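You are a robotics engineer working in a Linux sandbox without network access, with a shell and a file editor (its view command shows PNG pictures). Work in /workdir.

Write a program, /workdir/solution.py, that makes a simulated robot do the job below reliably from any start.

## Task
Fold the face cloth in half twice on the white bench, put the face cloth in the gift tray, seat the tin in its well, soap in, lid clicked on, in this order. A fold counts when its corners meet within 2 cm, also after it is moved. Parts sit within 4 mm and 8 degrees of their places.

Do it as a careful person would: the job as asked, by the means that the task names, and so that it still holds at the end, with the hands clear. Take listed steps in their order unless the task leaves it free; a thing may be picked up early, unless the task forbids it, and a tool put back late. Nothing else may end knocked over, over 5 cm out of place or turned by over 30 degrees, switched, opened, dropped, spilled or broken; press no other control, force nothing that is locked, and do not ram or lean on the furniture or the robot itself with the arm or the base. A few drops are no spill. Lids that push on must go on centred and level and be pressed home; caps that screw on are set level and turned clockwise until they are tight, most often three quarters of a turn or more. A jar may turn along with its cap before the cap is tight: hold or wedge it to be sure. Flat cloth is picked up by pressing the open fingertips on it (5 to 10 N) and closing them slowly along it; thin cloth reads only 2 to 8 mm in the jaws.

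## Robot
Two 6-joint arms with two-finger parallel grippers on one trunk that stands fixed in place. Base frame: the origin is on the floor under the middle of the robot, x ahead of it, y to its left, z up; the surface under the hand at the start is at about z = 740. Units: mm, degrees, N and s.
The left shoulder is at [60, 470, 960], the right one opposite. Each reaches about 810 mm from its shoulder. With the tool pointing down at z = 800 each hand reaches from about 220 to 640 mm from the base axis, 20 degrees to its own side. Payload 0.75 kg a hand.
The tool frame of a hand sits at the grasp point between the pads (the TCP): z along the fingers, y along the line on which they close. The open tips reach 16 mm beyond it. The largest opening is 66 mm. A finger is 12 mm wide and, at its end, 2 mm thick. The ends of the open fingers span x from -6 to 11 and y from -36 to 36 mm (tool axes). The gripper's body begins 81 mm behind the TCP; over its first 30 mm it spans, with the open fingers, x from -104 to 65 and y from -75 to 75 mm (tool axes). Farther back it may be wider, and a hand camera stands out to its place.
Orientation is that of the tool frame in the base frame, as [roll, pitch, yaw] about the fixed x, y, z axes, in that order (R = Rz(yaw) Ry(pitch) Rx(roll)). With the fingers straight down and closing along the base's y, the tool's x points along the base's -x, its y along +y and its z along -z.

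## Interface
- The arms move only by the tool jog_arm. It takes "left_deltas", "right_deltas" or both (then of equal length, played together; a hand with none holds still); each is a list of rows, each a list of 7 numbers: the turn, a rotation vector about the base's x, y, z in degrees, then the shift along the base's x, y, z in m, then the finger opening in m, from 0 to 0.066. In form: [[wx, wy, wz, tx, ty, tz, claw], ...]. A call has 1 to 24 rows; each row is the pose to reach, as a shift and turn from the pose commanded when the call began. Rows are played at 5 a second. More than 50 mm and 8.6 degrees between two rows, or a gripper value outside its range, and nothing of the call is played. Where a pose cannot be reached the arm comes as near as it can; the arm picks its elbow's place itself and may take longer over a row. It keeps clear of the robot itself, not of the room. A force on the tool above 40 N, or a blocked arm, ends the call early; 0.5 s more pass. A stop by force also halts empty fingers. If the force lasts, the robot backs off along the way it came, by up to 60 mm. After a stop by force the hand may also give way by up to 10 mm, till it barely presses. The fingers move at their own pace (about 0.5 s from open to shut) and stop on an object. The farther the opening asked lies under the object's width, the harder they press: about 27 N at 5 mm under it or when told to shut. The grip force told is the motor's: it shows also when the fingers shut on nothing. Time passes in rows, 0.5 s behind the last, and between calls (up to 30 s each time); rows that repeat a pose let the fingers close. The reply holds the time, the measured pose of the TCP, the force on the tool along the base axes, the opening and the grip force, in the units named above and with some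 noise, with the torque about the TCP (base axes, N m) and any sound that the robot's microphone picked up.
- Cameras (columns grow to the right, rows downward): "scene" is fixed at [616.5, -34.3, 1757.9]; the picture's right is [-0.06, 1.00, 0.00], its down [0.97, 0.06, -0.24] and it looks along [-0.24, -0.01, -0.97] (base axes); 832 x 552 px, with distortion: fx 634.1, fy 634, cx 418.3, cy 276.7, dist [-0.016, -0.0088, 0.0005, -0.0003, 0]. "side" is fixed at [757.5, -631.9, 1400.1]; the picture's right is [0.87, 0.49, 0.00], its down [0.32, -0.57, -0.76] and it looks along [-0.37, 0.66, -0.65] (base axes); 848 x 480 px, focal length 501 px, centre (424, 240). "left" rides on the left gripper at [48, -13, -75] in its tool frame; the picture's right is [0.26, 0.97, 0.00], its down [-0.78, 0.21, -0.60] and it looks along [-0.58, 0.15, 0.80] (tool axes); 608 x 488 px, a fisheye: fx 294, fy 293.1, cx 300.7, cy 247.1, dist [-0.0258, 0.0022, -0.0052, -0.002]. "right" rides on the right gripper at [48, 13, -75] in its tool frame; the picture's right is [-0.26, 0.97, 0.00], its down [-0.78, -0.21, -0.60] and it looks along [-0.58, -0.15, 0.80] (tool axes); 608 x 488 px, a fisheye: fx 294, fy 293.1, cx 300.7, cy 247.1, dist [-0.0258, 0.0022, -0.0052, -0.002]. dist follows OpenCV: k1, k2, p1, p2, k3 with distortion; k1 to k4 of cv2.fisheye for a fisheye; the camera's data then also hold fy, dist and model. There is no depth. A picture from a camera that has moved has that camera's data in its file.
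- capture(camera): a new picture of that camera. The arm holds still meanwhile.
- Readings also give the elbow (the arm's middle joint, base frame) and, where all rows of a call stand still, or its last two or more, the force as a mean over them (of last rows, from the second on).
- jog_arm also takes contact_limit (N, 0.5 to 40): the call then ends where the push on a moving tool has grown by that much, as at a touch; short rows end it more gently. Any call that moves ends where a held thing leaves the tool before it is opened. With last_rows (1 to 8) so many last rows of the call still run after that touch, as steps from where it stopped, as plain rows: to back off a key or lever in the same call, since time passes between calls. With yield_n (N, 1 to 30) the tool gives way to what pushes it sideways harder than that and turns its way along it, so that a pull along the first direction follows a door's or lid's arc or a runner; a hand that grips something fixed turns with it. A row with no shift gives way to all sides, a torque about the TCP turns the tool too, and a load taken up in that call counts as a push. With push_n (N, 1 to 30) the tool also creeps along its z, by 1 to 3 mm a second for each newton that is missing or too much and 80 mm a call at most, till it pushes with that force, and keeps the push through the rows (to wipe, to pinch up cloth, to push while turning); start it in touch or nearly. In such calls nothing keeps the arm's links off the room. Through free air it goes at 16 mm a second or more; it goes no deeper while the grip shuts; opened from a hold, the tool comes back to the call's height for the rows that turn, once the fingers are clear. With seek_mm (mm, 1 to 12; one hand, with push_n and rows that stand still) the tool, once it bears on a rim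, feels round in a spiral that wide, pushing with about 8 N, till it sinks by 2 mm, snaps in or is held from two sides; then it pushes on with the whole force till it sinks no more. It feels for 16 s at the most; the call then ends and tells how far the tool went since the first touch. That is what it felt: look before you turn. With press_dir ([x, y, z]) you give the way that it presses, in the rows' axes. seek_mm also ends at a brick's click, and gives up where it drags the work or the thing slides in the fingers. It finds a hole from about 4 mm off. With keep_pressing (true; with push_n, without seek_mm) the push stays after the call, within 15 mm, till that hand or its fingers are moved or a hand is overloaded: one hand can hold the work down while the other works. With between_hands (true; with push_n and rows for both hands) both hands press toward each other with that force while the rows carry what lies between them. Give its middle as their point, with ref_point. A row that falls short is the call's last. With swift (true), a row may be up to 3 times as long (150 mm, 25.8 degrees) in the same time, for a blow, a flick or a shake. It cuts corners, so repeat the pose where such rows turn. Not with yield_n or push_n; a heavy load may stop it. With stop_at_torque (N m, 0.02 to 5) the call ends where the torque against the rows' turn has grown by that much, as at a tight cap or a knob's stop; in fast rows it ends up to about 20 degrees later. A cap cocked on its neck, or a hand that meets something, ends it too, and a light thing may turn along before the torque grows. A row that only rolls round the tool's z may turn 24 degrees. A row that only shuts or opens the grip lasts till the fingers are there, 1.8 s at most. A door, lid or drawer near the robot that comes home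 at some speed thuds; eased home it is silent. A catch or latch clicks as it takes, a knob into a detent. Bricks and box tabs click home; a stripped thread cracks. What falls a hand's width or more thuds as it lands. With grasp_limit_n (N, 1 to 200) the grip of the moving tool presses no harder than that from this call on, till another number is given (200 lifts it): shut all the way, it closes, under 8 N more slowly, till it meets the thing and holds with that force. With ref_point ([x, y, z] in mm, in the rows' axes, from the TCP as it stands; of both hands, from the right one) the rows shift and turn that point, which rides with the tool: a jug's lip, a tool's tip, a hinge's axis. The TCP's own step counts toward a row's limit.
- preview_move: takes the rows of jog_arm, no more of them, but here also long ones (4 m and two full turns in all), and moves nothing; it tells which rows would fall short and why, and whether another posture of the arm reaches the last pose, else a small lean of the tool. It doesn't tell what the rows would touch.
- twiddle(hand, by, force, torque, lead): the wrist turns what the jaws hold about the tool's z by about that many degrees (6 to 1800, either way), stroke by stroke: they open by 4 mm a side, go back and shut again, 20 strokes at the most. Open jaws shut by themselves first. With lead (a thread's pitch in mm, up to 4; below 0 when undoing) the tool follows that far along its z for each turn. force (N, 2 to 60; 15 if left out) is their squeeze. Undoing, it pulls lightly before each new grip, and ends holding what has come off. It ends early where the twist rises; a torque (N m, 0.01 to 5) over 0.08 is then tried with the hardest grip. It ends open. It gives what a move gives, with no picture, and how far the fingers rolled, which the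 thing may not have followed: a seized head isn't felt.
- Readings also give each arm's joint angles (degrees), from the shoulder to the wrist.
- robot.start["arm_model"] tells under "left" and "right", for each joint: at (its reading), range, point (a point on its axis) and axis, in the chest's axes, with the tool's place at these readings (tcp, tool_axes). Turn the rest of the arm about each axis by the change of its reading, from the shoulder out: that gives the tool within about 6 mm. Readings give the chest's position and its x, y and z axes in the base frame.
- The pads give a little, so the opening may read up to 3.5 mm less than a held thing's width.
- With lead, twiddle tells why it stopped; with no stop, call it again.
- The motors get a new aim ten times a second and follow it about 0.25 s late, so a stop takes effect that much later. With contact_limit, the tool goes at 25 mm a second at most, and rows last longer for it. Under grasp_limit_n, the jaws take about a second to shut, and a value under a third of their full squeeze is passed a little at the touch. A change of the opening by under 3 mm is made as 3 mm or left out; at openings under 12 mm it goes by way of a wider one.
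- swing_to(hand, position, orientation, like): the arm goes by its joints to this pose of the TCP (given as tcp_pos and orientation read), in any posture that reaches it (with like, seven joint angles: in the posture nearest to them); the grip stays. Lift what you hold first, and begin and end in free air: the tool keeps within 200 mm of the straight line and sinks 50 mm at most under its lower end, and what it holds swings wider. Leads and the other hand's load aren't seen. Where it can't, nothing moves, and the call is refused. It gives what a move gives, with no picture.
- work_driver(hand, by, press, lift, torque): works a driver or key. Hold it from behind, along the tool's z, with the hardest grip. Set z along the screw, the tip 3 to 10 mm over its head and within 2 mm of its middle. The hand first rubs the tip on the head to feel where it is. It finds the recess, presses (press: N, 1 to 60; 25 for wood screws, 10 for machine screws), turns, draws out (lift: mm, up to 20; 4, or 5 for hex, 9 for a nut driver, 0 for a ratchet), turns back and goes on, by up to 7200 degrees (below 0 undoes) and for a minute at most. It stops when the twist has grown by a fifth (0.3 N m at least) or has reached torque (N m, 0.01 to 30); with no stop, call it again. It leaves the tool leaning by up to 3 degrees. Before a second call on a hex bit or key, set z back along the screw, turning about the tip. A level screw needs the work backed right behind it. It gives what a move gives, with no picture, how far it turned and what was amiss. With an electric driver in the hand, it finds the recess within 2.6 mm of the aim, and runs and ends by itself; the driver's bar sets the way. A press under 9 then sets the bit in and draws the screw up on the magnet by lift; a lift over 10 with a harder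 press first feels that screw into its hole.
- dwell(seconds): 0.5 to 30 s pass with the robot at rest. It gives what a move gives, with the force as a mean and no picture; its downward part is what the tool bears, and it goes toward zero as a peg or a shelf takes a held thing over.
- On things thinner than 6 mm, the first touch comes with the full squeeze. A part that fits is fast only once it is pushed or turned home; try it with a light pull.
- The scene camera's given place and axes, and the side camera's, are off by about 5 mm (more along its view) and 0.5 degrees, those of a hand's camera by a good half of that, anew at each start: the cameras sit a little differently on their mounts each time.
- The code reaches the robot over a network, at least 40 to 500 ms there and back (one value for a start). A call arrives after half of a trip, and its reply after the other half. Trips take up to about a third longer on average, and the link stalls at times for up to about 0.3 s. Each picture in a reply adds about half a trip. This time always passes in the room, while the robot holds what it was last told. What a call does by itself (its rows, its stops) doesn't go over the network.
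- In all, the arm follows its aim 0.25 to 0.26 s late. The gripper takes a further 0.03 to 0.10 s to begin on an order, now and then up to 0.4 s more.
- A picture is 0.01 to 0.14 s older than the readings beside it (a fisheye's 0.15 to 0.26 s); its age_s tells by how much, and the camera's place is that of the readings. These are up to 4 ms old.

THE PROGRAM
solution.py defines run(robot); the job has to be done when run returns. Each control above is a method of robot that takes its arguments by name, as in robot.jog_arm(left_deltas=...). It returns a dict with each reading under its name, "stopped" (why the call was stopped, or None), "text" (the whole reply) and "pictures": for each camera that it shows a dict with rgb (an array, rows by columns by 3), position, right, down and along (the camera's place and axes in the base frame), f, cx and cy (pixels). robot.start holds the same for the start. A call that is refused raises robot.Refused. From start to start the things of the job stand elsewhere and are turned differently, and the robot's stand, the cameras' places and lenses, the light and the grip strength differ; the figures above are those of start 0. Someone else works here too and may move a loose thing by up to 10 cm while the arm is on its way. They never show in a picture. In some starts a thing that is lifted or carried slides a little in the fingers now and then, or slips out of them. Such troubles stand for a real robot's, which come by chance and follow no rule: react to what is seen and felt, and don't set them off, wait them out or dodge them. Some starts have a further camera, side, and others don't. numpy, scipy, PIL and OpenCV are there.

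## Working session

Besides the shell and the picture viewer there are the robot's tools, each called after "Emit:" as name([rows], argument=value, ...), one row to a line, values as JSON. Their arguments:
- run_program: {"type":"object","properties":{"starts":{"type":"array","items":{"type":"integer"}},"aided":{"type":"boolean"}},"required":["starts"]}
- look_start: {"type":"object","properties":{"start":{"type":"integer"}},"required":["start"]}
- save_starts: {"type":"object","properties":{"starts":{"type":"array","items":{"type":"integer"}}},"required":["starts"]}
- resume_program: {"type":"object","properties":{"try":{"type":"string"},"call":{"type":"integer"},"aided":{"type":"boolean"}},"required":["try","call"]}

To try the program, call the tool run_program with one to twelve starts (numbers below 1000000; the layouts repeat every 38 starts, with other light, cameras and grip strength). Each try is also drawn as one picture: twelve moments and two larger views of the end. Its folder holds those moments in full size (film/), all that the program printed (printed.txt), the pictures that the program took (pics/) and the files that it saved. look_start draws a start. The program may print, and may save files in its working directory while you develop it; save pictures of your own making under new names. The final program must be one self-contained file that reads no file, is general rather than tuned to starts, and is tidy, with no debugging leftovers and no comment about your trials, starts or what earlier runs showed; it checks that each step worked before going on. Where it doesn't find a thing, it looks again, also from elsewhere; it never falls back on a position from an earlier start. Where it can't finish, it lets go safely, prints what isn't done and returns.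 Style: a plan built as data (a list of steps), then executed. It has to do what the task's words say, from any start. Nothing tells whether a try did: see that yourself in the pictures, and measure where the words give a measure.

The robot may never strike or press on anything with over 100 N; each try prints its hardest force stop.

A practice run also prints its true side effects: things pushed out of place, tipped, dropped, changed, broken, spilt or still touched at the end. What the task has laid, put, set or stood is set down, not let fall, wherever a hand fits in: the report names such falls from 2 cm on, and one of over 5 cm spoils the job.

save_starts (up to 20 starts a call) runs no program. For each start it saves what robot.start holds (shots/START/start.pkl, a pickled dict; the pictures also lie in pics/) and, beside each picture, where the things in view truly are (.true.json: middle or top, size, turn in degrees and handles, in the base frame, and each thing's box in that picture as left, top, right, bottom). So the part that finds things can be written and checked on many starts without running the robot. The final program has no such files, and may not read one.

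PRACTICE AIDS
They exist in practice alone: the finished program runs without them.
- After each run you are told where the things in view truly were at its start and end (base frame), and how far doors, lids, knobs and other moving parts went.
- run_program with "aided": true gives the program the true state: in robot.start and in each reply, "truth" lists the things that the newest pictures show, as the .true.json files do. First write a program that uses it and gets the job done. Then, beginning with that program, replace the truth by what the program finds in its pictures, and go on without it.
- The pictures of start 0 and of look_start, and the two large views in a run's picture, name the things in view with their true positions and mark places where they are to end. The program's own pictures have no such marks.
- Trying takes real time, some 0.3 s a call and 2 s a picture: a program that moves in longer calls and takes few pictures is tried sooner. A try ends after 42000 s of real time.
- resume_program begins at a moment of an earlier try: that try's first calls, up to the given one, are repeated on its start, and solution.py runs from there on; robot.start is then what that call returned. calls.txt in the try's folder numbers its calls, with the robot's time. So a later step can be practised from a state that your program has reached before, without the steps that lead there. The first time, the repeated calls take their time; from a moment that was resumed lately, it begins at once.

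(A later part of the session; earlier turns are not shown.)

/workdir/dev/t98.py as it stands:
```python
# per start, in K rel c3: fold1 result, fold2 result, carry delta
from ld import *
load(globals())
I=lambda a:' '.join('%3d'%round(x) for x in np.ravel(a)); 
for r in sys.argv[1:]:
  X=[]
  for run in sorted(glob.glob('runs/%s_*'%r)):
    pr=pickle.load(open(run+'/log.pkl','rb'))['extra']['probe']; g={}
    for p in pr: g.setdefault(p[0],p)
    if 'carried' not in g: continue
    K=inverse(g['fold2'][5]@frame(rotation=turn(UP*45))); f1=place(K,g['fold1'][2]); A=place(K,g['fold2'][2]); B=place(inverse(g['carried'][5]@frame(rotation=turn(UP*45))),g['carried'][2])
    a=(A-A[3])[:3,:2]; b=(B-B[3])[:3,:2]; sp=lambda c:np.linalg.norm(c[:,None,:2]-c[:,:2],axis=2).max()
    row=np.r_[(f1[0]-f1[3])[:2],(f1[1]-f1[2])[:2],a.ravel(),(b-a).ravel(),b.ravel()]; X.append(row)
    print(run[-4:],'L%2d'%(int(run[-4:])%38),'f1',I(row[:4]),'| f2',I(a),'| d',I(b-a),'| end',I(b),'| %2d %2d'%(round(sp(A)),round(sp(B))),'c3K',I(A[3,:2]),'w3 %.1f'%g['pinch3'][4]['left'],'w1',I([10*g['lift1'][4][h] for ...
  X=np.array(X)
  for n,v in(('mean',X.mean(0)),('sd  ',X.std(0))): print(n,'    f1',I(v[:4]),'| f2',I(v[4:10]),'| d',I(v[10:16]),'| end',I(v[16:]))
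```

```bash
cd /workdir; ls runs | sed 's/_.*//' | sort | uniq -c | tail -12
```

```text
     12 041
     12 042
     12 043
     12 044
     12 045
     12 046
     12 047
     12 048
     12 049
     12 050
     12 051
     12 052
```

```bash
cd /workdir; cat src/d_cloth.py src/e_arm.py
```

```text
# ---------------------------------------------------------------- the cloth and the bench

def cloth_mask(view, points):
    """Which of the points the cloth covers in the view."""
    teal, green = (view.at(image, points) for image in (view.teal, view.green))
    sure = (teal > 0.12) & view.sees(points)
    if sure.sum() < 50:
        return np.zeros_like(sure)
    share = 0.5 if view.fisheye else 0.8
    return ((teal > share * np.median(teal[sure])) | (green > 0.5 * np.median(green[sure]))) & view.sees(points)


def cloth_outline(view, height=3.0):
    """Points round the largest teal patch, anticlockwise and about 1 mm apart, or None."""
    chart = Chart(BENCH + height, 1.0)
    patch = cv2.morphologyEx(cloth_mask(view, chart.points).astype(np.uint8), cv2.MORPH_OPEN, np.ones((3, 3)))
    contour = max(cv2.findContours(patch, cv2.RETR_EXTERNAL, cv2.CHAIN_APPROX_NONE)[0], key=cv2.contourArea, default=None)
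    return chart.world(contour[::-1, 0]) if contour is not None and cv2.contourArea(contour) > 3000 else None


def cloth_end(view, point, outward, lanes):
    """How far beyond the point the cloth ends, on lines that lie these distances to its left. None where that is hidden."""
    along = np.arange(-50.0, 60.0, 0.5)
    points = point + np.cross(UP, outward) * np.asarray(lanes, float)[:, None, None] + outward * along[:, None]
    cloth, bare = cloth_mask(view, points), view.sees(points) & (view.at(view.light, points) > 0.45)
    last = len(along) - 1 - np.argmax(cloth[:, ::-1], 1)
    ends = [along[k] for lane, k in enumerate(last) if k > 4 and cloth[lane, k - 4] and bare[lane, k + 8:k + 32].any()]
    return float(np.median(ends)) if len(ends) >= 3 else None


def outline_edge(outline):
    tangents = unit(np.roll(outline, -4, 0) - np.roll(outline, 4, 0) + 1e-9)
    return Edge(outline[::8], tangents[::8], "green", -1)


def area_of(outline):
    return cv2.contourArea(outline[:, :2].astype(np.float32))


def corners_of(outline, azimuth=None):
    """The near left, near right, far right and far left corner of an outline that is about square to the azimuth."""
    if azimuth is None:
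        azimuth = (cv2.minAreaRect(outline[:, :2].astype(np.float32))[2] + 45) % 90 - 45
    corners = []
    for diagonal in (135, -135, -45, 45):
        index = np.argmax(outline @ heading(azimuth + diagonal))
        sides = [cv2.fitLine(outline[(index + way * np.arange(8, 40)) % len(outline), :2].astype(np.float32),
                             cv2.DIST_HUBER, 0, 0.01, 0.01).ravel() for way in (-1, 1)]
        normals = np.array([[-side[1], side[0]] for side in sides], float)
        crossing = np.linalg.lstsq(normals, [normal @ side[2:] for normal, side in zip(normals, sides)], rcond=None)[0]
        sharp = np.linalg.norm(crossing - outline[index, :2]) < 10
        corners.append(level(crossing, outline[index, 2]) if sharp else outline[index])
    return np.array(corners)


def outer_corner(outline, outward):
    """The right-angled corner that just encloses all layers where the outline points that way."""
    axes = turn(UP * (outward - 45))
    tip = outline[np.argmax(outline @ heading(outward))]
    return axes @ (outline[np.linalg.norm(outline - tip, axis=1) < 30] @ axes).max(0)


def bench_edges(view, inside):
    """The x of the bench's near edge and the y of its right edge, given points that lie on the bench."""
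    chart = Chart(BENCH, 2.0)
    light, seen = view.at(view.light, chart.points), view.sees(chart.points)
    found = []
    for axis in (0, 1):
        places = chart.points[0, :, 0] if axis == 0 else chart.points[:, 0, 1]
        before, after = (np.roll(light, shift, 1 - axis) for shift in (1, -1))
        rise = np.clip(after - before - 0.02, 0, 0.15) * np.roll(seen, 5, 1 - axis) * (np.roll(light, -4, 1 - axis) > 0.6)
        length = rise.sum(axis) / 0.15 * chart.cell * (places < inside[:, axis].min() - 3) * (places > places[5])
        found.append(places[np.argmax(length)] if length.max() > 100 else inside[:, axis].min())
    return found


def clutter(view):
    """Points of the bench plane that are covered by something other than the cloth."""
    chart = Chart(BENCH, 3.0)
    light, yellow, teal = (view.at(image, chart.points) for image in (view.light, view.yellow, view.teal))
    near_cloth = cv2.dilate((teal > 0.1).astype(np.uint8), np.ones((7, 7))) > 0
    covered = ((light < 0.58) | (yellow > 0.08)) & ~near_cloth & view.sees(chart.points)
    return chart.points[cv2.morphologyEx(covered.astype(np.uint8), cv2.MORPH_OPEN, np.ones((2, 2))) > 0]


# ---------------------------------------------------------------- the arms

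def tool_pose(target, azimuth, lean=0.0, roll=0.0, point=(0, 0, 0)):
    """Puts a point of the tool frame on the target, with the hand facing the azimuth.

    lean swings the fingertips forward about the line on which they close, roll swings them to the left.
    """
    rotation = turn(UP * azimuth) @ turn([roll, 0, 0]) @ turn([0, -lean, 0]) @ np.diag([-1.0, 1.0, -1.0])
    return frame(target - rotation @ np.asarray(point, float), rotation)


def waypoints(start, goals, step, swing):
    """Poses of each hand in equally many even steps from start through the goals."""
    poses = {hand: [] for hand in goals}
    for ends in zip(*goals.values()):
        ends = dict(zip(goals, ends))
        gaps = {hand: step_between(start[hand], ends[hand]) for hand in goals}
        count = int(max(max(np.linalg.norm(gap[:3]) / step, np.linalg.norm(gap[3:]) / swing) for gap in gaps.values())) + 1
        for hand in goals:
            poses[hand] += [nudged(start[hand], gaps[hand] * (k + 1) / count) for k in range(count)]
        start = ends
    return poses


class Arm:
    """An arm's joints, with what is learnt about where its tool and camera truly are."""

    def __init__(self, hand, start):
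        model = start["arm_model"][hand]
        chest = frame(start["chest position"], np.array(start["chest axes"], float).T)
        self.hand = hand
        self.moving = [i for i, axis in enumerate(model["axis"]) if np.any(axis)]
        self.rest = np.array(model["at"], float)[self.moving]
        self.limits = np.array(model["range"], float)[self.moving]
        self.points = place(chest, model["point"])[self.moving]
        self.axes = unit(np.array(model["axis"], float)[self.moving]) @ chest[:3, :3].T
        u, _, v = np.linalg.svd(np.array(model["tool_axes"], float).T)
        self.rest_pose = chest @ frame(model["tcp"], u @ v)
        self.shoulder = self.points[1]
        self.offsets, self.shift, self.lead = np.zeros(6), np.zeros(3), np.zeros(6)
        self.read(start)
        self.opening = float(np.clip(self.width, 0, OPEN))
        self.stated_mount = self.mount = inverse(self.forward(self.joints)[0]) @ stated_pose(start["pictures"][hand])

    def read(self, reply):
        self.joints = np.array(reply[self.hand + "_joint angles"], float)[self.moving]
        self.width = float(reply[self.hand + "_grip_width"])
        self.force = np.array(reply[self.hand + "_force"], float)
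        roll, pitch, yaw = reply[self.hand + "_orientation"]
        stated = frame(reply[self.hand + "_tcp_pos"], turn([0, 0, yaw]) @ turn([0, pitch, 0]) @ turn([roll, 0, 0]))
        self.joints = self.backward(stated, self.joints)

    def forward(self, joints):
        """The tool pose by the arm's model, and its change per degree of each joint."""
        chain, axes, points = np.eye(4), [], []
        for axis, point, angle in zip(self.axes, self.points, joints - self.rest):
            axes.append(chain[:3, :3] @ axis)
            points.append(place(chain, point))
            rotation = turn(axis * angle)
            chain = chain @ frame(point - rotation @ point, rotation)
        pose = chain @ self.rest_pose
        return pose, np.hstack([np.radians(np.cross(axes, pose[:3, 3] - points)), axes]).T

    def backward(self, pose, joints):
        for _ in range(25):
            reached, slopes = self.forward(joints)
            gap = step_between(reached, pose)
            if np.abs(gap).max() < 0.005:
                break
            joints = joints + np.clip(np.linalg.solve(slopes.T @ slopes + 1e-3 * np.eye(6), slopes.T @ gap), -15, 15)
        return joints

    def true_pose(self, joints):
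        return moved(self.forward(joints + self.offsets)[0], self.shift)

    @property
    def pose(self):
        return self.true_pose(self.joints)

    @property
    def tips(self):
        return place(self.pose, FINGERTIPS)

    def reaches(self, pose, spare=0.0):
        return np.linalg.norm(place(pose, WRIST) - self.shoulder) <= REACH - spare

    def toward(self, point):
        return azimuth_of(point - self.shoulder)

    def raised_to(self, height):
        """The present pose lifted to at least this height, and drawn in where the arm's length demands it."""
        pose = moved(self.pose, UP * max(0, height - self.pose[2, 3]))
        while not self.reaches(pose, -8):
            pose = moved(pose, -5 * heading(self.toward(pose[:3, 3])))
        return pose

    def least_lean(self, poses_at, least=0, most=45):
        """The smallest lean at which all the poses that poses_at(lean) lists are within reach."""
        for lean in range(least, most + 1):
            if all(self.reaches(pose) for pose in poses_at(lean)):
                return lean
        raise Trouble("out of the %s hand's reach" % self.hand)

    def margin(self, goals):
        """By how many degrees the joints stay clear of their stops, and the wrist of being straight, on the way."""
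        if not all(self.reaches(pose) for pose in goals):
            return -90.0
        joints = np.array([entry[1] for entry in self.commands(waypoints({0: self.pose}, {0: goals}, 60, 12)[0])])
        stops = np.minimum(joints - self.limits[:, 0], self.limits[:, 1] - joints).min()
        return min(2 * stops - 16, np.abs(joints[:, 4]).min() - 12)

    def commands(self, poses):
        """For each true pose: the command that leads every joint by its play, the joints and that lead."""
        joints, lead, plan = self.joints, self.lead, []
        for pose in poses:
            goal = self.backward(moved(pose, -self.shift), joints + self.offsets) - self.offsets
            joints, lead = goal, np.clip(lead + 12 * (goal - joints), -PLAY, PLAY)
            plan.append((self.forward(joints + lead)[0], joints, lead))
        return plan


def reaching(arm, point, azimuth, least=0, roll=0.0):
    """The most upright pose within reach that has the fingertips on the point."""
    def pose(lean):
        return tool_pose(point, azimuth, lean, roll, FINGERTIPS)
    return pose(arm.least_lean(lambda lean: [pose(lean)], least))


def tilted_into_reach(arm, pose):
    """The pose tilted about its fingertips toward the shoulder, as far as the arm's length demands."""
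    tips = place(pose, FINGERTIPS)
    axis = heading(arm.toward(tips) - 90)

    def tilted(angle):
        return nudged(pose, np.r_[0, 0, 0, axis * angle], tips)
    return tilted(arm.least_lean(lambda angle: [tilted(angle)]))


class Rig:
    """The robot, moved and seen through in the true world frame."""

    def __init__(self, robot):
        self.robot = robot
        self.arms = {hand: Arm(hand, robot.start) for hand in HANDS}
        self.left, self.right = self.arms["left"], self.arms["right"]
        self.sounds = ""
        self.fixed = {name: stated_pose(picture) for name, picture in robot.start["pictures"].items() if name not in HANDS}
        self.whites = {name: View(picture, stated_pose(picture)).white for name, picture in robot.start["pictures"].items()}

    def jog(self, rows, **options):
        try:
            reply = self.robot.jog_arm(**{hand + "_deltas": rows[hand] for hand in rows}, **options)
        except self.robot.Refused as refusal:
            raise Trouble("move refused: %s" % refusal)
        for arm in self.arms.values():
            arm.read(reply)
        for hand in rows:
            self.arms[hand].opening = rows[hand][-1][6] * 1000
        self.sounds += str(reply.get("heard") or "")
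        return reply

    def follow(self, goals, step=34.0, opening=None, hold=0, **options):
        """Takes the hands through their lists of poses. Only a move with a contact limit may end early."""
        poses = waypoints({hand: self.arms[hand].pose for hand in goals}, goals, step, 6.5)
        count = len(next(iter(poses.values())))
        plans = {hand: self.arms[hand].commands(poses[hand]) for hand in goals}
        before = {hand: self.arms[hand].forward(self.arms[hand].joints + self.arms[hand].lead)[0] for hand in goals}
        commands = waypoints(before, {hand: [entry[0] for entry in plans[hand]] for hand in goals}, 49.0, 8.4)
        for hand in goals:
            commands[hand] += commands[hand][-1:] * hold
        total = len(next(iter(commands.values())))
        for first in range(0, total, 24):
            rows = {}
            for hand in goals:
                claw = (self.arms[hand].opening if opening is None else opening) / 1000
                steps = [step_between(before[hand], pose) for pose in commands[hand][first:first + 24]]
                rows[hand] = [[*map(float, gap[3:]), *map(float, gap[:3] / 1000), float(claw)] for gap in steps]
                before[hand] = commands[hand][first:first + 24][-1]
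            reply = self.jog(rows, **options)
            if reply["stopped"]:
                break
        for hand in goals:
            _, joints, lead = plans[hand][count - 1]
            arm = self.arms[hand]
            arm.lead = np.clip(lead + (0 if reply["stopped"] else joints - arm.joints), -PLAY, PLAY)
        if reply["stopped"] and "contact_limit" not in options:
            raise Trouble("move stopped: %s" % reply["stopped"])
        return reply

    def trace(self, hand, poses, openings):
        """Plays one pose and one opening in each row."""
        arm = self.arms[hand]
        plan, before = arm.commands(poses), arm.forward(arm.joints + arm.lead)[0]
        for first in range(0, len(plan), 24):
            commands = [entry[0] for entry in plan[first:first + 24]]
            steps = [step_between(before, command) for command in commands]
            self.jog({hand: [[*map(float, gap[3:]), *map(float, gap[:3] / 1000), float(opening / 1000)]
                             for gap, opening in zip(steps, openings[first:])]})
            before = commands[-1]
        arm.lead = plan[-1][2]

    def go(self, goals, within=3.0, tries=5, **options):
        """Follows the poses, then corrects until the hands are that close to the last ones."""
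        self.follow(goals, **options)
        for _ in range(tries):
            off = {hand: poses[-1:] for hand, poses in goals.items() if self.distance(hand, poses[-1]) > within}
            if not off:
                return
            self.follow(off, hold=1)

    def settle(self, hand, pose, within=1.0, tries=4):
        """Comes down onto the pose with every joint running the same way each time, so that its play does not matter."""
        arm = self.arms[hand]
        above, goal = (entry[1] for entry in arm.commands([moved(pose, UP * 12), pose]))
        way = np.where(goal > above - 0.05, 1, -1)
        run_up = way * np.maximum(np.abs(goal - above), 2.8 * PLAY + 0.5)
        for _ in range(tries):
            self.follow({hand: [arm.true_pose(goal - run_up * share) for share in (1, 1, 0.7, 0.45, 0.25, 0.1, 0)]}, hold=2)
            arm.lead = way * PLAY
            miss = arm.tips - place(pose, FINGERTIPS)
            if np.linalg.norm(miss * [1, 1, 0.4]) < within:
                break

    def sink(self, hand, depth):
        """Goes straight down from where the hand has settled, which keeps each joint on its side of its play."""
        claw = self.arms[hand].opening / 1000
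        self.jog({hand: [[0.0] * 5 + [float(-depth * share / 1000), claw] for share in (0.25, 0.5, 0.75, 1, 1, 1)]})

    def distance(self, hand, pose):
        gap = step_between(self.arms[hand].pose, pose)
        return max(np.linalg.norm(gap[:3]), np.linalg.norm(gap[3:]))

    def grip(self, hands, opening, rows=2, **options):
        return self.jog({hand: [[0.0] * 6 + [opening / 1000]] * rows for hand in hands}, **options)

    def press(self, hand, force, openings):
        """Pushes down while the fingers go through the openings. The wrist gives outward under load, so the push is aimed inward."""
        arm = self.arms[hand]
        slant = np.radians(np.clip(75 - np.linalg.norm((arm.tips - arm.shoulder)[:2]) / 15, 0, 50))
        direction = -UP * np.cos(slant) - heading(arm.toward(arm.tips)) * np.sin(slant)
        for _ in range(4):
            reply = self.jog({hand: [[0.0] * 6 + [opening / 1000] for opening in openings]}, grasp_limit_n=200,
                             push_n=float(max(force * np.cos(slant), 1)), press_dir=direction.tolist())
            if "left the tool" not in str(reply["stopped"]):
                break
            openings = openings[int(np.argmin(np.abs(np.subtract(openings, arm.width)))):]

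    def look(self, camera, mask=True):
        picture = self.robot.capture(camera=camera)["pictures"][camera]
        if camera not in HANDS:
            return View(picture, self.fixed[camera], self.whites[camera])
        arm = self.arms[camera]
        arm.joints = arm.backward(stated_pose(picture) @ inverse(arm.stated_mount), arm.joints)
        view = View(picture, arm.pose @ arm.mount, self.whites[camera])
        for body in finger_bodies(arm.width) if mask else ():
            view.hide(place(arm.pose, body))
        return view
```

```bash
cd /workdir; python3 dev/t98.py 051; python3 dev/t99.py 051 | tail -30; python3 dev/t98.py 048 049 | grep -E "mean|sd"
```

```text
2242 L 0 f1  -5  -3  -8   4 | f2  -5  -3  -3   0   9  -2 | d  -5   8   1   4   0   9 | end -10   6  -2   5   9   7 | 14 18 c3K   1   2 w3 10.0 w1  43  42
2243 L 1 f1  -9   1  -9   7 | f2  -8   1  -8  -1   3  -4 | d  -7   4  -6   9  -5  17 | end -15   5 -14   9  -2  13 | 12 16 c3K   2   4 w3 10.2 w1  41  44
2244 L 2 f1  -7  -3 -10   7 | f2  -6  -3  -2   0   9  -4 | d  -3  11  -1  10  -1  12 | end  -9   8  -3  10   8   8 | 15 18 c3K   2   5 w3 9.5 w1  39  39
2245 L 3 f1  -3   4 -10   6 | f2  -3   5   0   7   8   3 | d  -4   2   0   0   2   4 | end  -7   7   0   7  10   7 | 11 17 c3K   0  -3 w3 10.4 w1  44  40
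2249 L 7 f1  -9  -7  -9   8 | f2  -8  -5  -9  -4   1  -9 | d  -4   9   1  11  -2  15 | end -12   3  -9   6  -1   6 | 12 12 c3K   6   6 w3 10.5 w1  61  41
2250 L 8 f1  -9  -4 -13   8 | f2  -9  -3  -3  11   1   9 | d  -4   3   1   9  -4  14 | end -13   0  -2  20  -2  23 | 16 25 c3K   1   0 w3 9.1 w1  42  38
2252 L10 f1  -4  -5  -7   4 | f2  -4  -4   0   5  13   5 | d  -1   7  -1   6  -2   9 | end  -5   3  -1  11  11  14 | 20 20 c3K  -1   2 w3 9.5 w1  51  40
2259 L17 f1  -2  -2  -4   3 | f2  -2  -1  -1  -4  13  -3 | d  -3  13   4  11   1  16 | end  -5  12   3   7  14  13 | 15 19 c3K   1   6 w3 10.5 w1  42  41
2260 L18 f1  -8   0 -10   4 | f2  -6   0  -2  -3   8  -2 | d  -3   8  -4   3  -1   6 | end  -9   8  -6   0   7   5 | 14 16 c3K   2   3 w3 9.2 w1  41  58
2262 L20 f1 -15  -5 -14  11 | f2 -10  -5  -7  -4   3 -12 | d  -6   3  -1   3   3   6 | end -16  -1  -8  -1   5  -7 | 15 22 c3K   2   5 w3 9.5 w1  51  41
2263 L21 f1  -9  -2 -13   9 | f2  -9   0  -4   4   0  -1 | d  -7  -2  -6  -3  -6   3 | end -16  -2 -10   1  -6   2 |  9 16 c3K   3   1 w3 9.7 w1  42  41
2279 L37 f1  -7   0 -11   5 | f2  -8   1  -3   2   6   2 | d  -2   8   2   9   2   9 | end -10   9  -1  11   8  11 | 14 18 c3K   3   1 w3 10.1 w1  39  57
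mean     f1  -7  -2 -10   7 | f2  -6  -1  -4   1   6  -2 | d  -4   6  -1   6  -1  10 | end -11   5  -4   7   5   8
sd       f1   3   3   3   2 | f2   2   3   3   5   4   6 | d   2   4   3   4   3   5 | end   4   4   5   6   6   7
2245 L 3 d3   2  -4 d0  -2  -6 d1   2  -5 | c3   2  -2 c2   6   6 | under c3  32  -3   3 | pinch c3   1   0   1 c2 -11   2  33 | down c3   2  -4   0 c2  -3   2  33 z 43 | open c3  33  -4  33 | end c3  16 -10 c2  18   2 lean 2 2
2262 L20 d3   2  -6 d0  -5  -8 d1  -1  -5 | c3  -2   5 c2   9  -2 | under c3  33   6   5 | pinch c3  -2   4  -1 c2 -10  -3  27 | down c3   0   7   2 c2  -1   5  29 z 43 | open c3  30   8  34 | end c3  14   5 c2  22   4 lean 2 1
2279 L37 d3   5  -8 d0  -2  -4 d1   0   0 | c3   2   3 c2   5   9 | under c3  34   1   3 | pinch c3   2   3   1 c2 -13   1  37 | down c3   2   0  -1 c2  -6   2  35 z 33 | open c3  29   0  21 | end c3  15  -7 c2  13   6 lean 18 18
2260 L18 d3   5  -3 d0  -2   0 d1   0  -4 | c3  -1   4 c2   6   8 | under c3  34   4   5 | pinch c3   0   4   2 c2 -13   2  32 | down c3   1   0   0 c2  -3   3  31 z 42 | open c3  17  -1   3 | end c3  17  -1 c2  18   7 lean 8 7
2263 L21 d3   6   3 d0   3  -4 d1   4  -4 | c3   1   2 c2   2   2 | under c3  31  -3   3 | pinch c3   0   1   0 c2 -14  -4  35 | down c3   1   1  -1 c2  -4  -1  36 z 31 | open c3  29   0  23 | end c3  17   0 c2  11  -3 lean 0 0
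2242 L 0 d3   7  -6 d0  -3  -4 d1   4  -3 | c3  -1   2 c2   7   6 | under c3  24   1   3 | pinch c3  -1   3  -2 c2 -14   3  29 | down c3   1   3  -1 c2  -4   7  32 z 42 | open c3  33   1  30 | end c3  16  -4 c2  17   7 lean 2 3
2252 L10 d3   8  -5 d0   2  -1 d1   2  -2 | c3  -2   1 c2   3  14 | under c3  31  -1   4 | pinch c3   0   0  -1 c2 -14   8  32 | down c3   2  -2   1 c2  -3  10  35 z 31 | open c3  29  -2  20 | end c3  16  -7 c2  14  12 lean 6 5
2244 L 2 d3   9  -8 d0  -1  -3 d1   1  -2 | c3  -2   5 c2   7   9 | under c3  31   5   5 | pinch c3  -2   6   1 c2 -13   9  31 | down c3   1   1   2 c2  -3   9  32 z 29 | open c3  29   3  22 | end c3  17  -4 c2  17   7 lean 0 0
2259 L17 d3  10 -12 d0  -1  -5 d1   6  -1 | c3  -3   5 c2   8  12 | under c3  34   4   4 | pinch c3  -1   6   1 c2 -13   6  33 | down c3   1  -1  -1 c2  -3   3  32 z 42 | open c3  18 -17   3 | end c3  17 -18 c2  18   1 lean 17 18
2249 L 7 d3  12  -9 d0   3  -6 d1   5  -1 | c3   0   8 c2   7   2 | under c3  30   1   4 | pinch c3   1   4   2 c2 -12   1  36 | down c3   1   0   0 c2  -4  -1  36 z 42 | open c3  31   0  32 | end c3  17 -10 c2  12  -7 lean 7 7
2250 L 8 d3  12  -7 d0   7  -8 d1   7  -1 | c3   1   1 c2  -4   8 | under c3  31  -4   3 | pinch c3   1  -1   1 c2 -18  11  42 | down c3   1  -2   0 c2  -8  14  44 z 32 | open c3  26  -5  20 | end c3  21  -8 c2   3   6 lean 2 2
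2243 L 1 d3  16  -8 d0   8 -11 d1   5  -6 | c3  -2   4 c2   3   3 | under c3  31   1   4 | pinch c3  -3   2   0 c2 -15  -1  33 | down c3   0  -2   1 c2  -6   1  34 z 32 | open c3  26  -4  21 | end c3  28 -14 c2  17  -6 lean 16 16
mean     f1  -6   0  -8   2 | f2  -6   1  -8  -6   3  -5 | d  -5   6  -3   9  -5  15 | end -11   7 -11   3  -2  10
sd       f1   3   2   4   3 | f2   3   2   4   3   6   4 | d   3   3   3   4   4   4 | end   4   4   4   6   7   6
mean     f1  -6  -1  -8   3 | f2  -5   0  -3  -6   9  -5 | d  -6   6  -5  10  -6  16 | end -10   7  -7   5   4  12
sd       f1   2   3   2   2 | f2   2   3   3   3   3   3 | d   3   3   3   5   3   6 | end   3   4   3   6   3   7
```

```bash
cd /workdir; diff dev/x28.py dev/x29.py; cat dev/m11.py; cat dev/m13.py; cat dev/x19.py; cat dev/x23.py; cat dev/hooks.py
```

```text
2c2
< P.update(slope=70.0,z=32)
---
> P.update(slope=86.0,z=44)
55d54
<     P['z']=42 if layout() in (17,3,20,0,18,7) else 32
import sys,json,traceback; sys.path.insert(0,'/workdir/dev'); from mock import *
import os; os.chdir('/tmp')
G={}; exec(open('/workdir/solution.py').read(),G); globals().update({k:v for k,v in G.items() if k[0]!='_'})
G['probe']=G['note']=lambda *a,**k:None; G['check_hold']=G['check_unmoved']=lambda *a:None
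def rect(c,w,h,az=0):
    P=[c+heading(az)*a*w/2+heading(az+90)*b*h/2 for a,b in((-1,1),(-1,-1),(1,-1),(1,1),(-1,1))]
    return np.vstack([np.linspace(p,q,int(np.linalg.norm(q-p)),endpoint=False) for p,q in zip(P,P[1:])])
for n in map(int,sys.argv[1:]) if sys.argv[1:] else range(38):
    m=Mock(G,n); job=Job(m)
    try:
        job.park(); job.scene=job.rig.look('scene'); job.tray=find_tray(job.scene,[15,15,8,.5,.5,5]).pose; job.tray=frame(level(job.tray[:3,3],740),turn(UP*azimuth_of(job.tray[:3,0])))
        T=json.load(open('/workdir/shots/%d/pics/000_scene.true.json'%n))['things']
        pts=np.vstack([np.array(t['centre'])-[0,28,0] for t in T if 'centre' in t and t['name'] in('soap tin','soap tin lid','round soap')]+[np.array(t['centre'])-[0,135,0] for t in T if 'centre' in t and t['name']=='tin board']+[place(job.tray,(151,-111,0))])
        G['clutter']=lambda v:np.repeat(pts,5,0)
        C=np.array([t for t in T if t['name']=='face cloth'][0]['own_corners'],float); o0=rect(C.mean(0),303,303,(azimuth_of(C[1]-C[0])+45)%90-45)
        s=frame(folding_site(job.scene,o0)); far,ll=s[:2,3]
        o1=rect(place(s,(-76,-151,3)),152,302); o2=rect(place(s,(-66,-88,3)),152,152); o3=rect(place(job.tray,(COMPARTMENT_X,0,10)),152,152,azimuth_of(job.tray[:3,0])+90)
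        G['cloth_end']=lambda *a:0
        for f,o,o_ in((fold_away,o0,o1),(fold_across,o1,o1),(carry_cloth,o2,o2),(carry_cloth,o3,o3)):
            G['cloth_outline']=lambda v,h=3:o_; G['survey_cloth']=lambda job,n,o=o:(job.park(),o)[1]; f(job); assert not job.way_down
        for v in job.overviews(): pass
        print('%d:%d,%d'%(n,far,ll),m.worst[:1] or '',end=' ')
    except Exception: print('\n',n,[l.strip()[17:60] for l in traceback.format_exc().split("\n") if "line" in l][1:4],traceback.format_exc().split('\n')[-2])
import sys,json,traceback; sys.path.insert(0,'/workdir/dev'); from mock import *
import os; os.chdir('/tmp')
G={}; exec(open('/workdir/solution.py').read(),G); globals().update({k:v for k,v in G.items() if k[0]!='_'})
G['P']['slope']=float(os.environ['SL']); G['probe']=G['note']=lambda *a,**k:None; G['check_hold']=G['check_unmoved']=lambda *a:None
def rect(c,w,h,az=0):
    P=[c+heading(az)*a*w/2+heading(az+90)*b*h/2 for a,b in((-1,1),(-1,-1),(1,-1),(1,1),(-1,1))]
    return np.vstack([np.linspace(p,q,int(np.linalg.norm(q-p)),endpoint=False) for p,q in zip(P,P[1:])])
for n in map(int,sys.argv[1:]) if sys.argv[1:] else range(38):
    m=Mock(G,n); job=Job(m)
    try:
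        job.park(); job.scene=job.rig.look('scene'); job.tray=find_tray(job.scene,[15,15,8,.5,.5,5]).pose; job.tray=frame(level(job.tray[:3,3],740),turn(UP*azimuth_of(job.tray[:3,0])))
        T=json.load(open('/workdir/shots/%d/pics/000_scene.true.json'%n))['things']
        pts=np.vstack([np.array(t['centre'])-[0,28,0] for t in T if 'centre' in t and t['name'] in('soap tin','soap tin lid','round soap')]+[np.array(t['centre'])-[0,135,0] for t in T if 'centre' in t and t['name']=='tin board']+[place(job.tray,(151,-111,0))])
        G['clutter']=lambda v:np.repeat(pts,5,0)
        C=np.array([t for t in T if t['name']=='face cloth'][0]['own_corners'],float); o0=rect(C.mean(0),303,303,(azimuth_of(C[1]-C[0])+45)%90-45)
        s=frame(folding_site(job.scene,o0)); far,ll=s[:2,3]
        o1=rect(place(s,(-76,-151,3)),152,302); o2=rect(place(s,(-66,-88,3)),152,152); o3=rect(place(job.tray,(COMPARTMENT_X,0,10)),152,152,azimuth_of(job.tray[:3,0])+90)
        G['cloth_end']=lambda *a:0
        for f,o,o_ in((fold_away,o0,o1),(fold_across,o1,o1),(carry_cloth,o2,o2)):
            G['cloth_outline']=lambda v,h=3:o_; G['survey_cloth']=lambda job,n,o=o:(job.park(),o)[1]; f(job); assert not job.way_down
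        for v in job.overviews(): pass
        print('%d:%d,%d'%(n,far,ll),m.worst[:1] or '',end=' ')
    except Exception: print('\n',n,[l.strip()[17:60] for l in traceback.format_exc().split("\n") if "line" in l][1:4],traceback.format_exc().split('\n')[-2])
def experiment(job):
    prepare(job)
    left=carry_out(job,PLAN[2:7])
    if not left and layout()%4==0:
        try: lay_aside(job,LID,fetch(job,LID))
        except Trouble as e: print(e)
        job.let_go_safely(); print('aside',SPY.truth['soap tin lid']['centre'])
    left=left or carry_out(job,PLAN[7:])
    if left: print('FAILED',left[0].name)
    job.let_go_safely(); probe(job,'end')
LOOKS.update(pinch3=['left'],down3=['left'],open3=['left'],carried=['left'],down2=['left'])
def experiment(job):
    prepare(job)
    left=carry_out(job,PLAN[2:5])
    if left: print('FAILED',left[0].name)


# ---- dev hooks
import pickle, builtins, sys, traceback, time as _time
np.set_printoptions(precision=1, suppress=True, linewidth=200)
_OUT = open('out.txt', 'w')
def note(*a): builtins.print(*a, file=_OUT, flush=True)
class Spy:
    def __init__(s, robot):
        s.robot, s.start, s.Refused, s.log, s.truth, s.time = robot, robot.start, robot.Refused, [], {}, 0
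        s.take(robot.start)
    def take(s, r):
        tr = r.get('truth')
        if isinstance(tr, dict): tr = tr['things']
        for t in tr or []:
            if 'centre' in t or t['name'] == 'white bench': s.truth[t['name']] = t
        s.time = r.get('time', s.time)
    def __getattr__(s, name):
        def call(**k):
            r = getattr(s.robot, name)(**k); s.take(r)
            s.log.append((name, k, r))
            if name == 'capture': note(len(s.log), 'capture', k['camera'])
            else:
                hs = [h for h in HANDS if h + '_deltas' in k]
                note(len(s.log), name, 't', r.get('time'), {a: b for a, b in k.items() if 'deltas' not in a} or '',
                     *['%s n%d %s F%s w%s' % (h[0], len(k[h + '_deltas']), np.array(r[h + '_tcp_pos']), np.array(r[h + '_force']), r[h + '_grip_width']) for h in hs], r['stopped'] or '')
            return r
        return call
LAYOUTS={(528, -172): 0, (504, -229): 1, (535, -55): 2, (547, -192): 3, (502, -126): 4, (569, -114): 5, (519, -187): 6, (561, -174): 7, (515, -216): 8, (456, -69): 9, (541, -204): 10, (516, -167): 11, (496, -126): 12, (450, -85): 13, (570, -78): 14, (480, -226): 15, (510, -221): 16, (486, -248): 17, (524, -122): 18, (516, -221): 19, (559, -143): 20, (504, -21): 21, (517, -96): 22, (467, -146): 23, (525, -134): 24, (550, -177): 25, (521, -64): 26, (471, -132): 27, (498, -128): 28, (501, -223): 29, (464, -2): 30, (434, -138): 31, (486, -108): 32, (501, -93): 33, (495, -196): 34, (539, -171): 35, (533, -148): 36, (532, -252): 37}
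def layout():
    c=[t for t in (SPY.start['truth']['things'] if isinstance(SPY.start['truth'],dict) else SPY.start['truth']) if t['name']=='face cloth'][0]['centre']
    return LAYOUTS[min(LAYOUTS,key=lambda k:abs(k[0]-c[0])+abs(k[1]-c[1]))]
def run(robot):
    global SPY
    SPY = Spy(robot); job = Job(SPY); SPY.job = job; SPY.extra = {}
    try: experiment(job)
    except Exception: builtins.print(traceback.format_exc().split('\n')[-2][-200:]); note(traceback.format_exc())
    finally:
        for e in SPY.log:
            for p in e[2].get('pictures', {}).values(): p.pop('rgb', None)
        cal = {h: (a.offsets, a.shift, a.mount) for h, a in job.rig.arms.items()}
        st = {**SPY.start, "pictures": {c: {k: v for k, v in p.items() if k != "rgb"} for c, p in SPY.start["pictures"].items()}}
        pickle.dump(dict(start=st, log=SPY.log, cal=cal, fixed=job.rig.fixed, tray=job.tray, extra=SPY.extra), open('log.pkl', 'wb'))
def prepare(job):
    calibrate_left(job); t=SPY.truth['gift tray']; SPY.W=job.tray@inverse(frame(level(t['centre'],740),turn(UP*t['yaw']))); SPY.W=frame(job.tray[:3,3]-level(t['centre'],740))
    calibrate_right(job); tcorners(); note('cal',job.rig.right.offsets,job.rig.right.shift,SPY.W[:3,3])
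ORDER=[]
def tcorners():
    c=np.array(SPY.truth['face cloth']['own_corners'],float)
    if not ORDER:
        a=np.degrees(np.arctan2(*(c-c.mean(0))[:,[1,0]].T)); ORDER.extend(int(np.argmin(np.abs(wrapped(a-t)))) for t in (135,-135,-45,45))
    return place(SPY.W,c[ORDER])
def I(a): return ' '.join('%d'%round(x) for x in np.ravel(a))
NAMES={'tin':'soap tin','soap':'round soap','lid':'soap tin lid'}
LOOKS={}; P={}
def probe(job,tag,data=None):
    job=SPY.job; rig=job.rig
    if tag in('spot','hover','gripped','held','well','opened','seated'):
        arm=rig.left; SPY.extra.setdefault('parts',[]).append((tag,len(SPY.log),arm.pose,arm.width,[tuple(d) if isinstance(d,Fit) else d for d in data],dict(SPY.truth)))
        if tag=='well' or NAMES[data[0]] not in SPY.truth: return
        t=SPY.truth['gift tray']; T=SPY.W@frame(level(t['centre'],740),turn(UP*t['yaw']))
        name,f=data[:2]; t=SPY.truth[NAMES[name]]; h={'tin':28,'soap':24,'lid':13}[name]; c=place(SPY.W,t['centre'])
        note('##',tag,name,'true',c,'tilt',t['tilt'],'in tray',place(inverse(T),c+UP*h/2),'tips-top',arm.tips-c-UP*h/2,
             *(['fit-true',place(f.pose,(0,0,-h/2))-c,'tilt %.1f sup %.2f seen %.2f'%(tilt_of(f.pose),f.support,f.seen)] if f else ['nofit'])); return
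    for c in LOOKS.get(tag,[]): rig.look(c)
    c=tcorners(); tips={h:a.tips for h,a in rig.arms.items()}
    SPY.extra.setdefault('probe',[]).append((tag,len(SPY.log),c,tips,{h:a.width for h,a in rig.arms.items()},data,SPY.truth['face cloth']['top_z'],dict(P),{h:a.pose for h,a in rig.arms.items()}))
    note('##',tag,c.round().tolist())
    if tag in('fold2','carried','end'): print(tag[0]+'%d'%np.linalg.norm(c[:,None,:2]-c[:,:2],axis=2).max(),end=' ')
```

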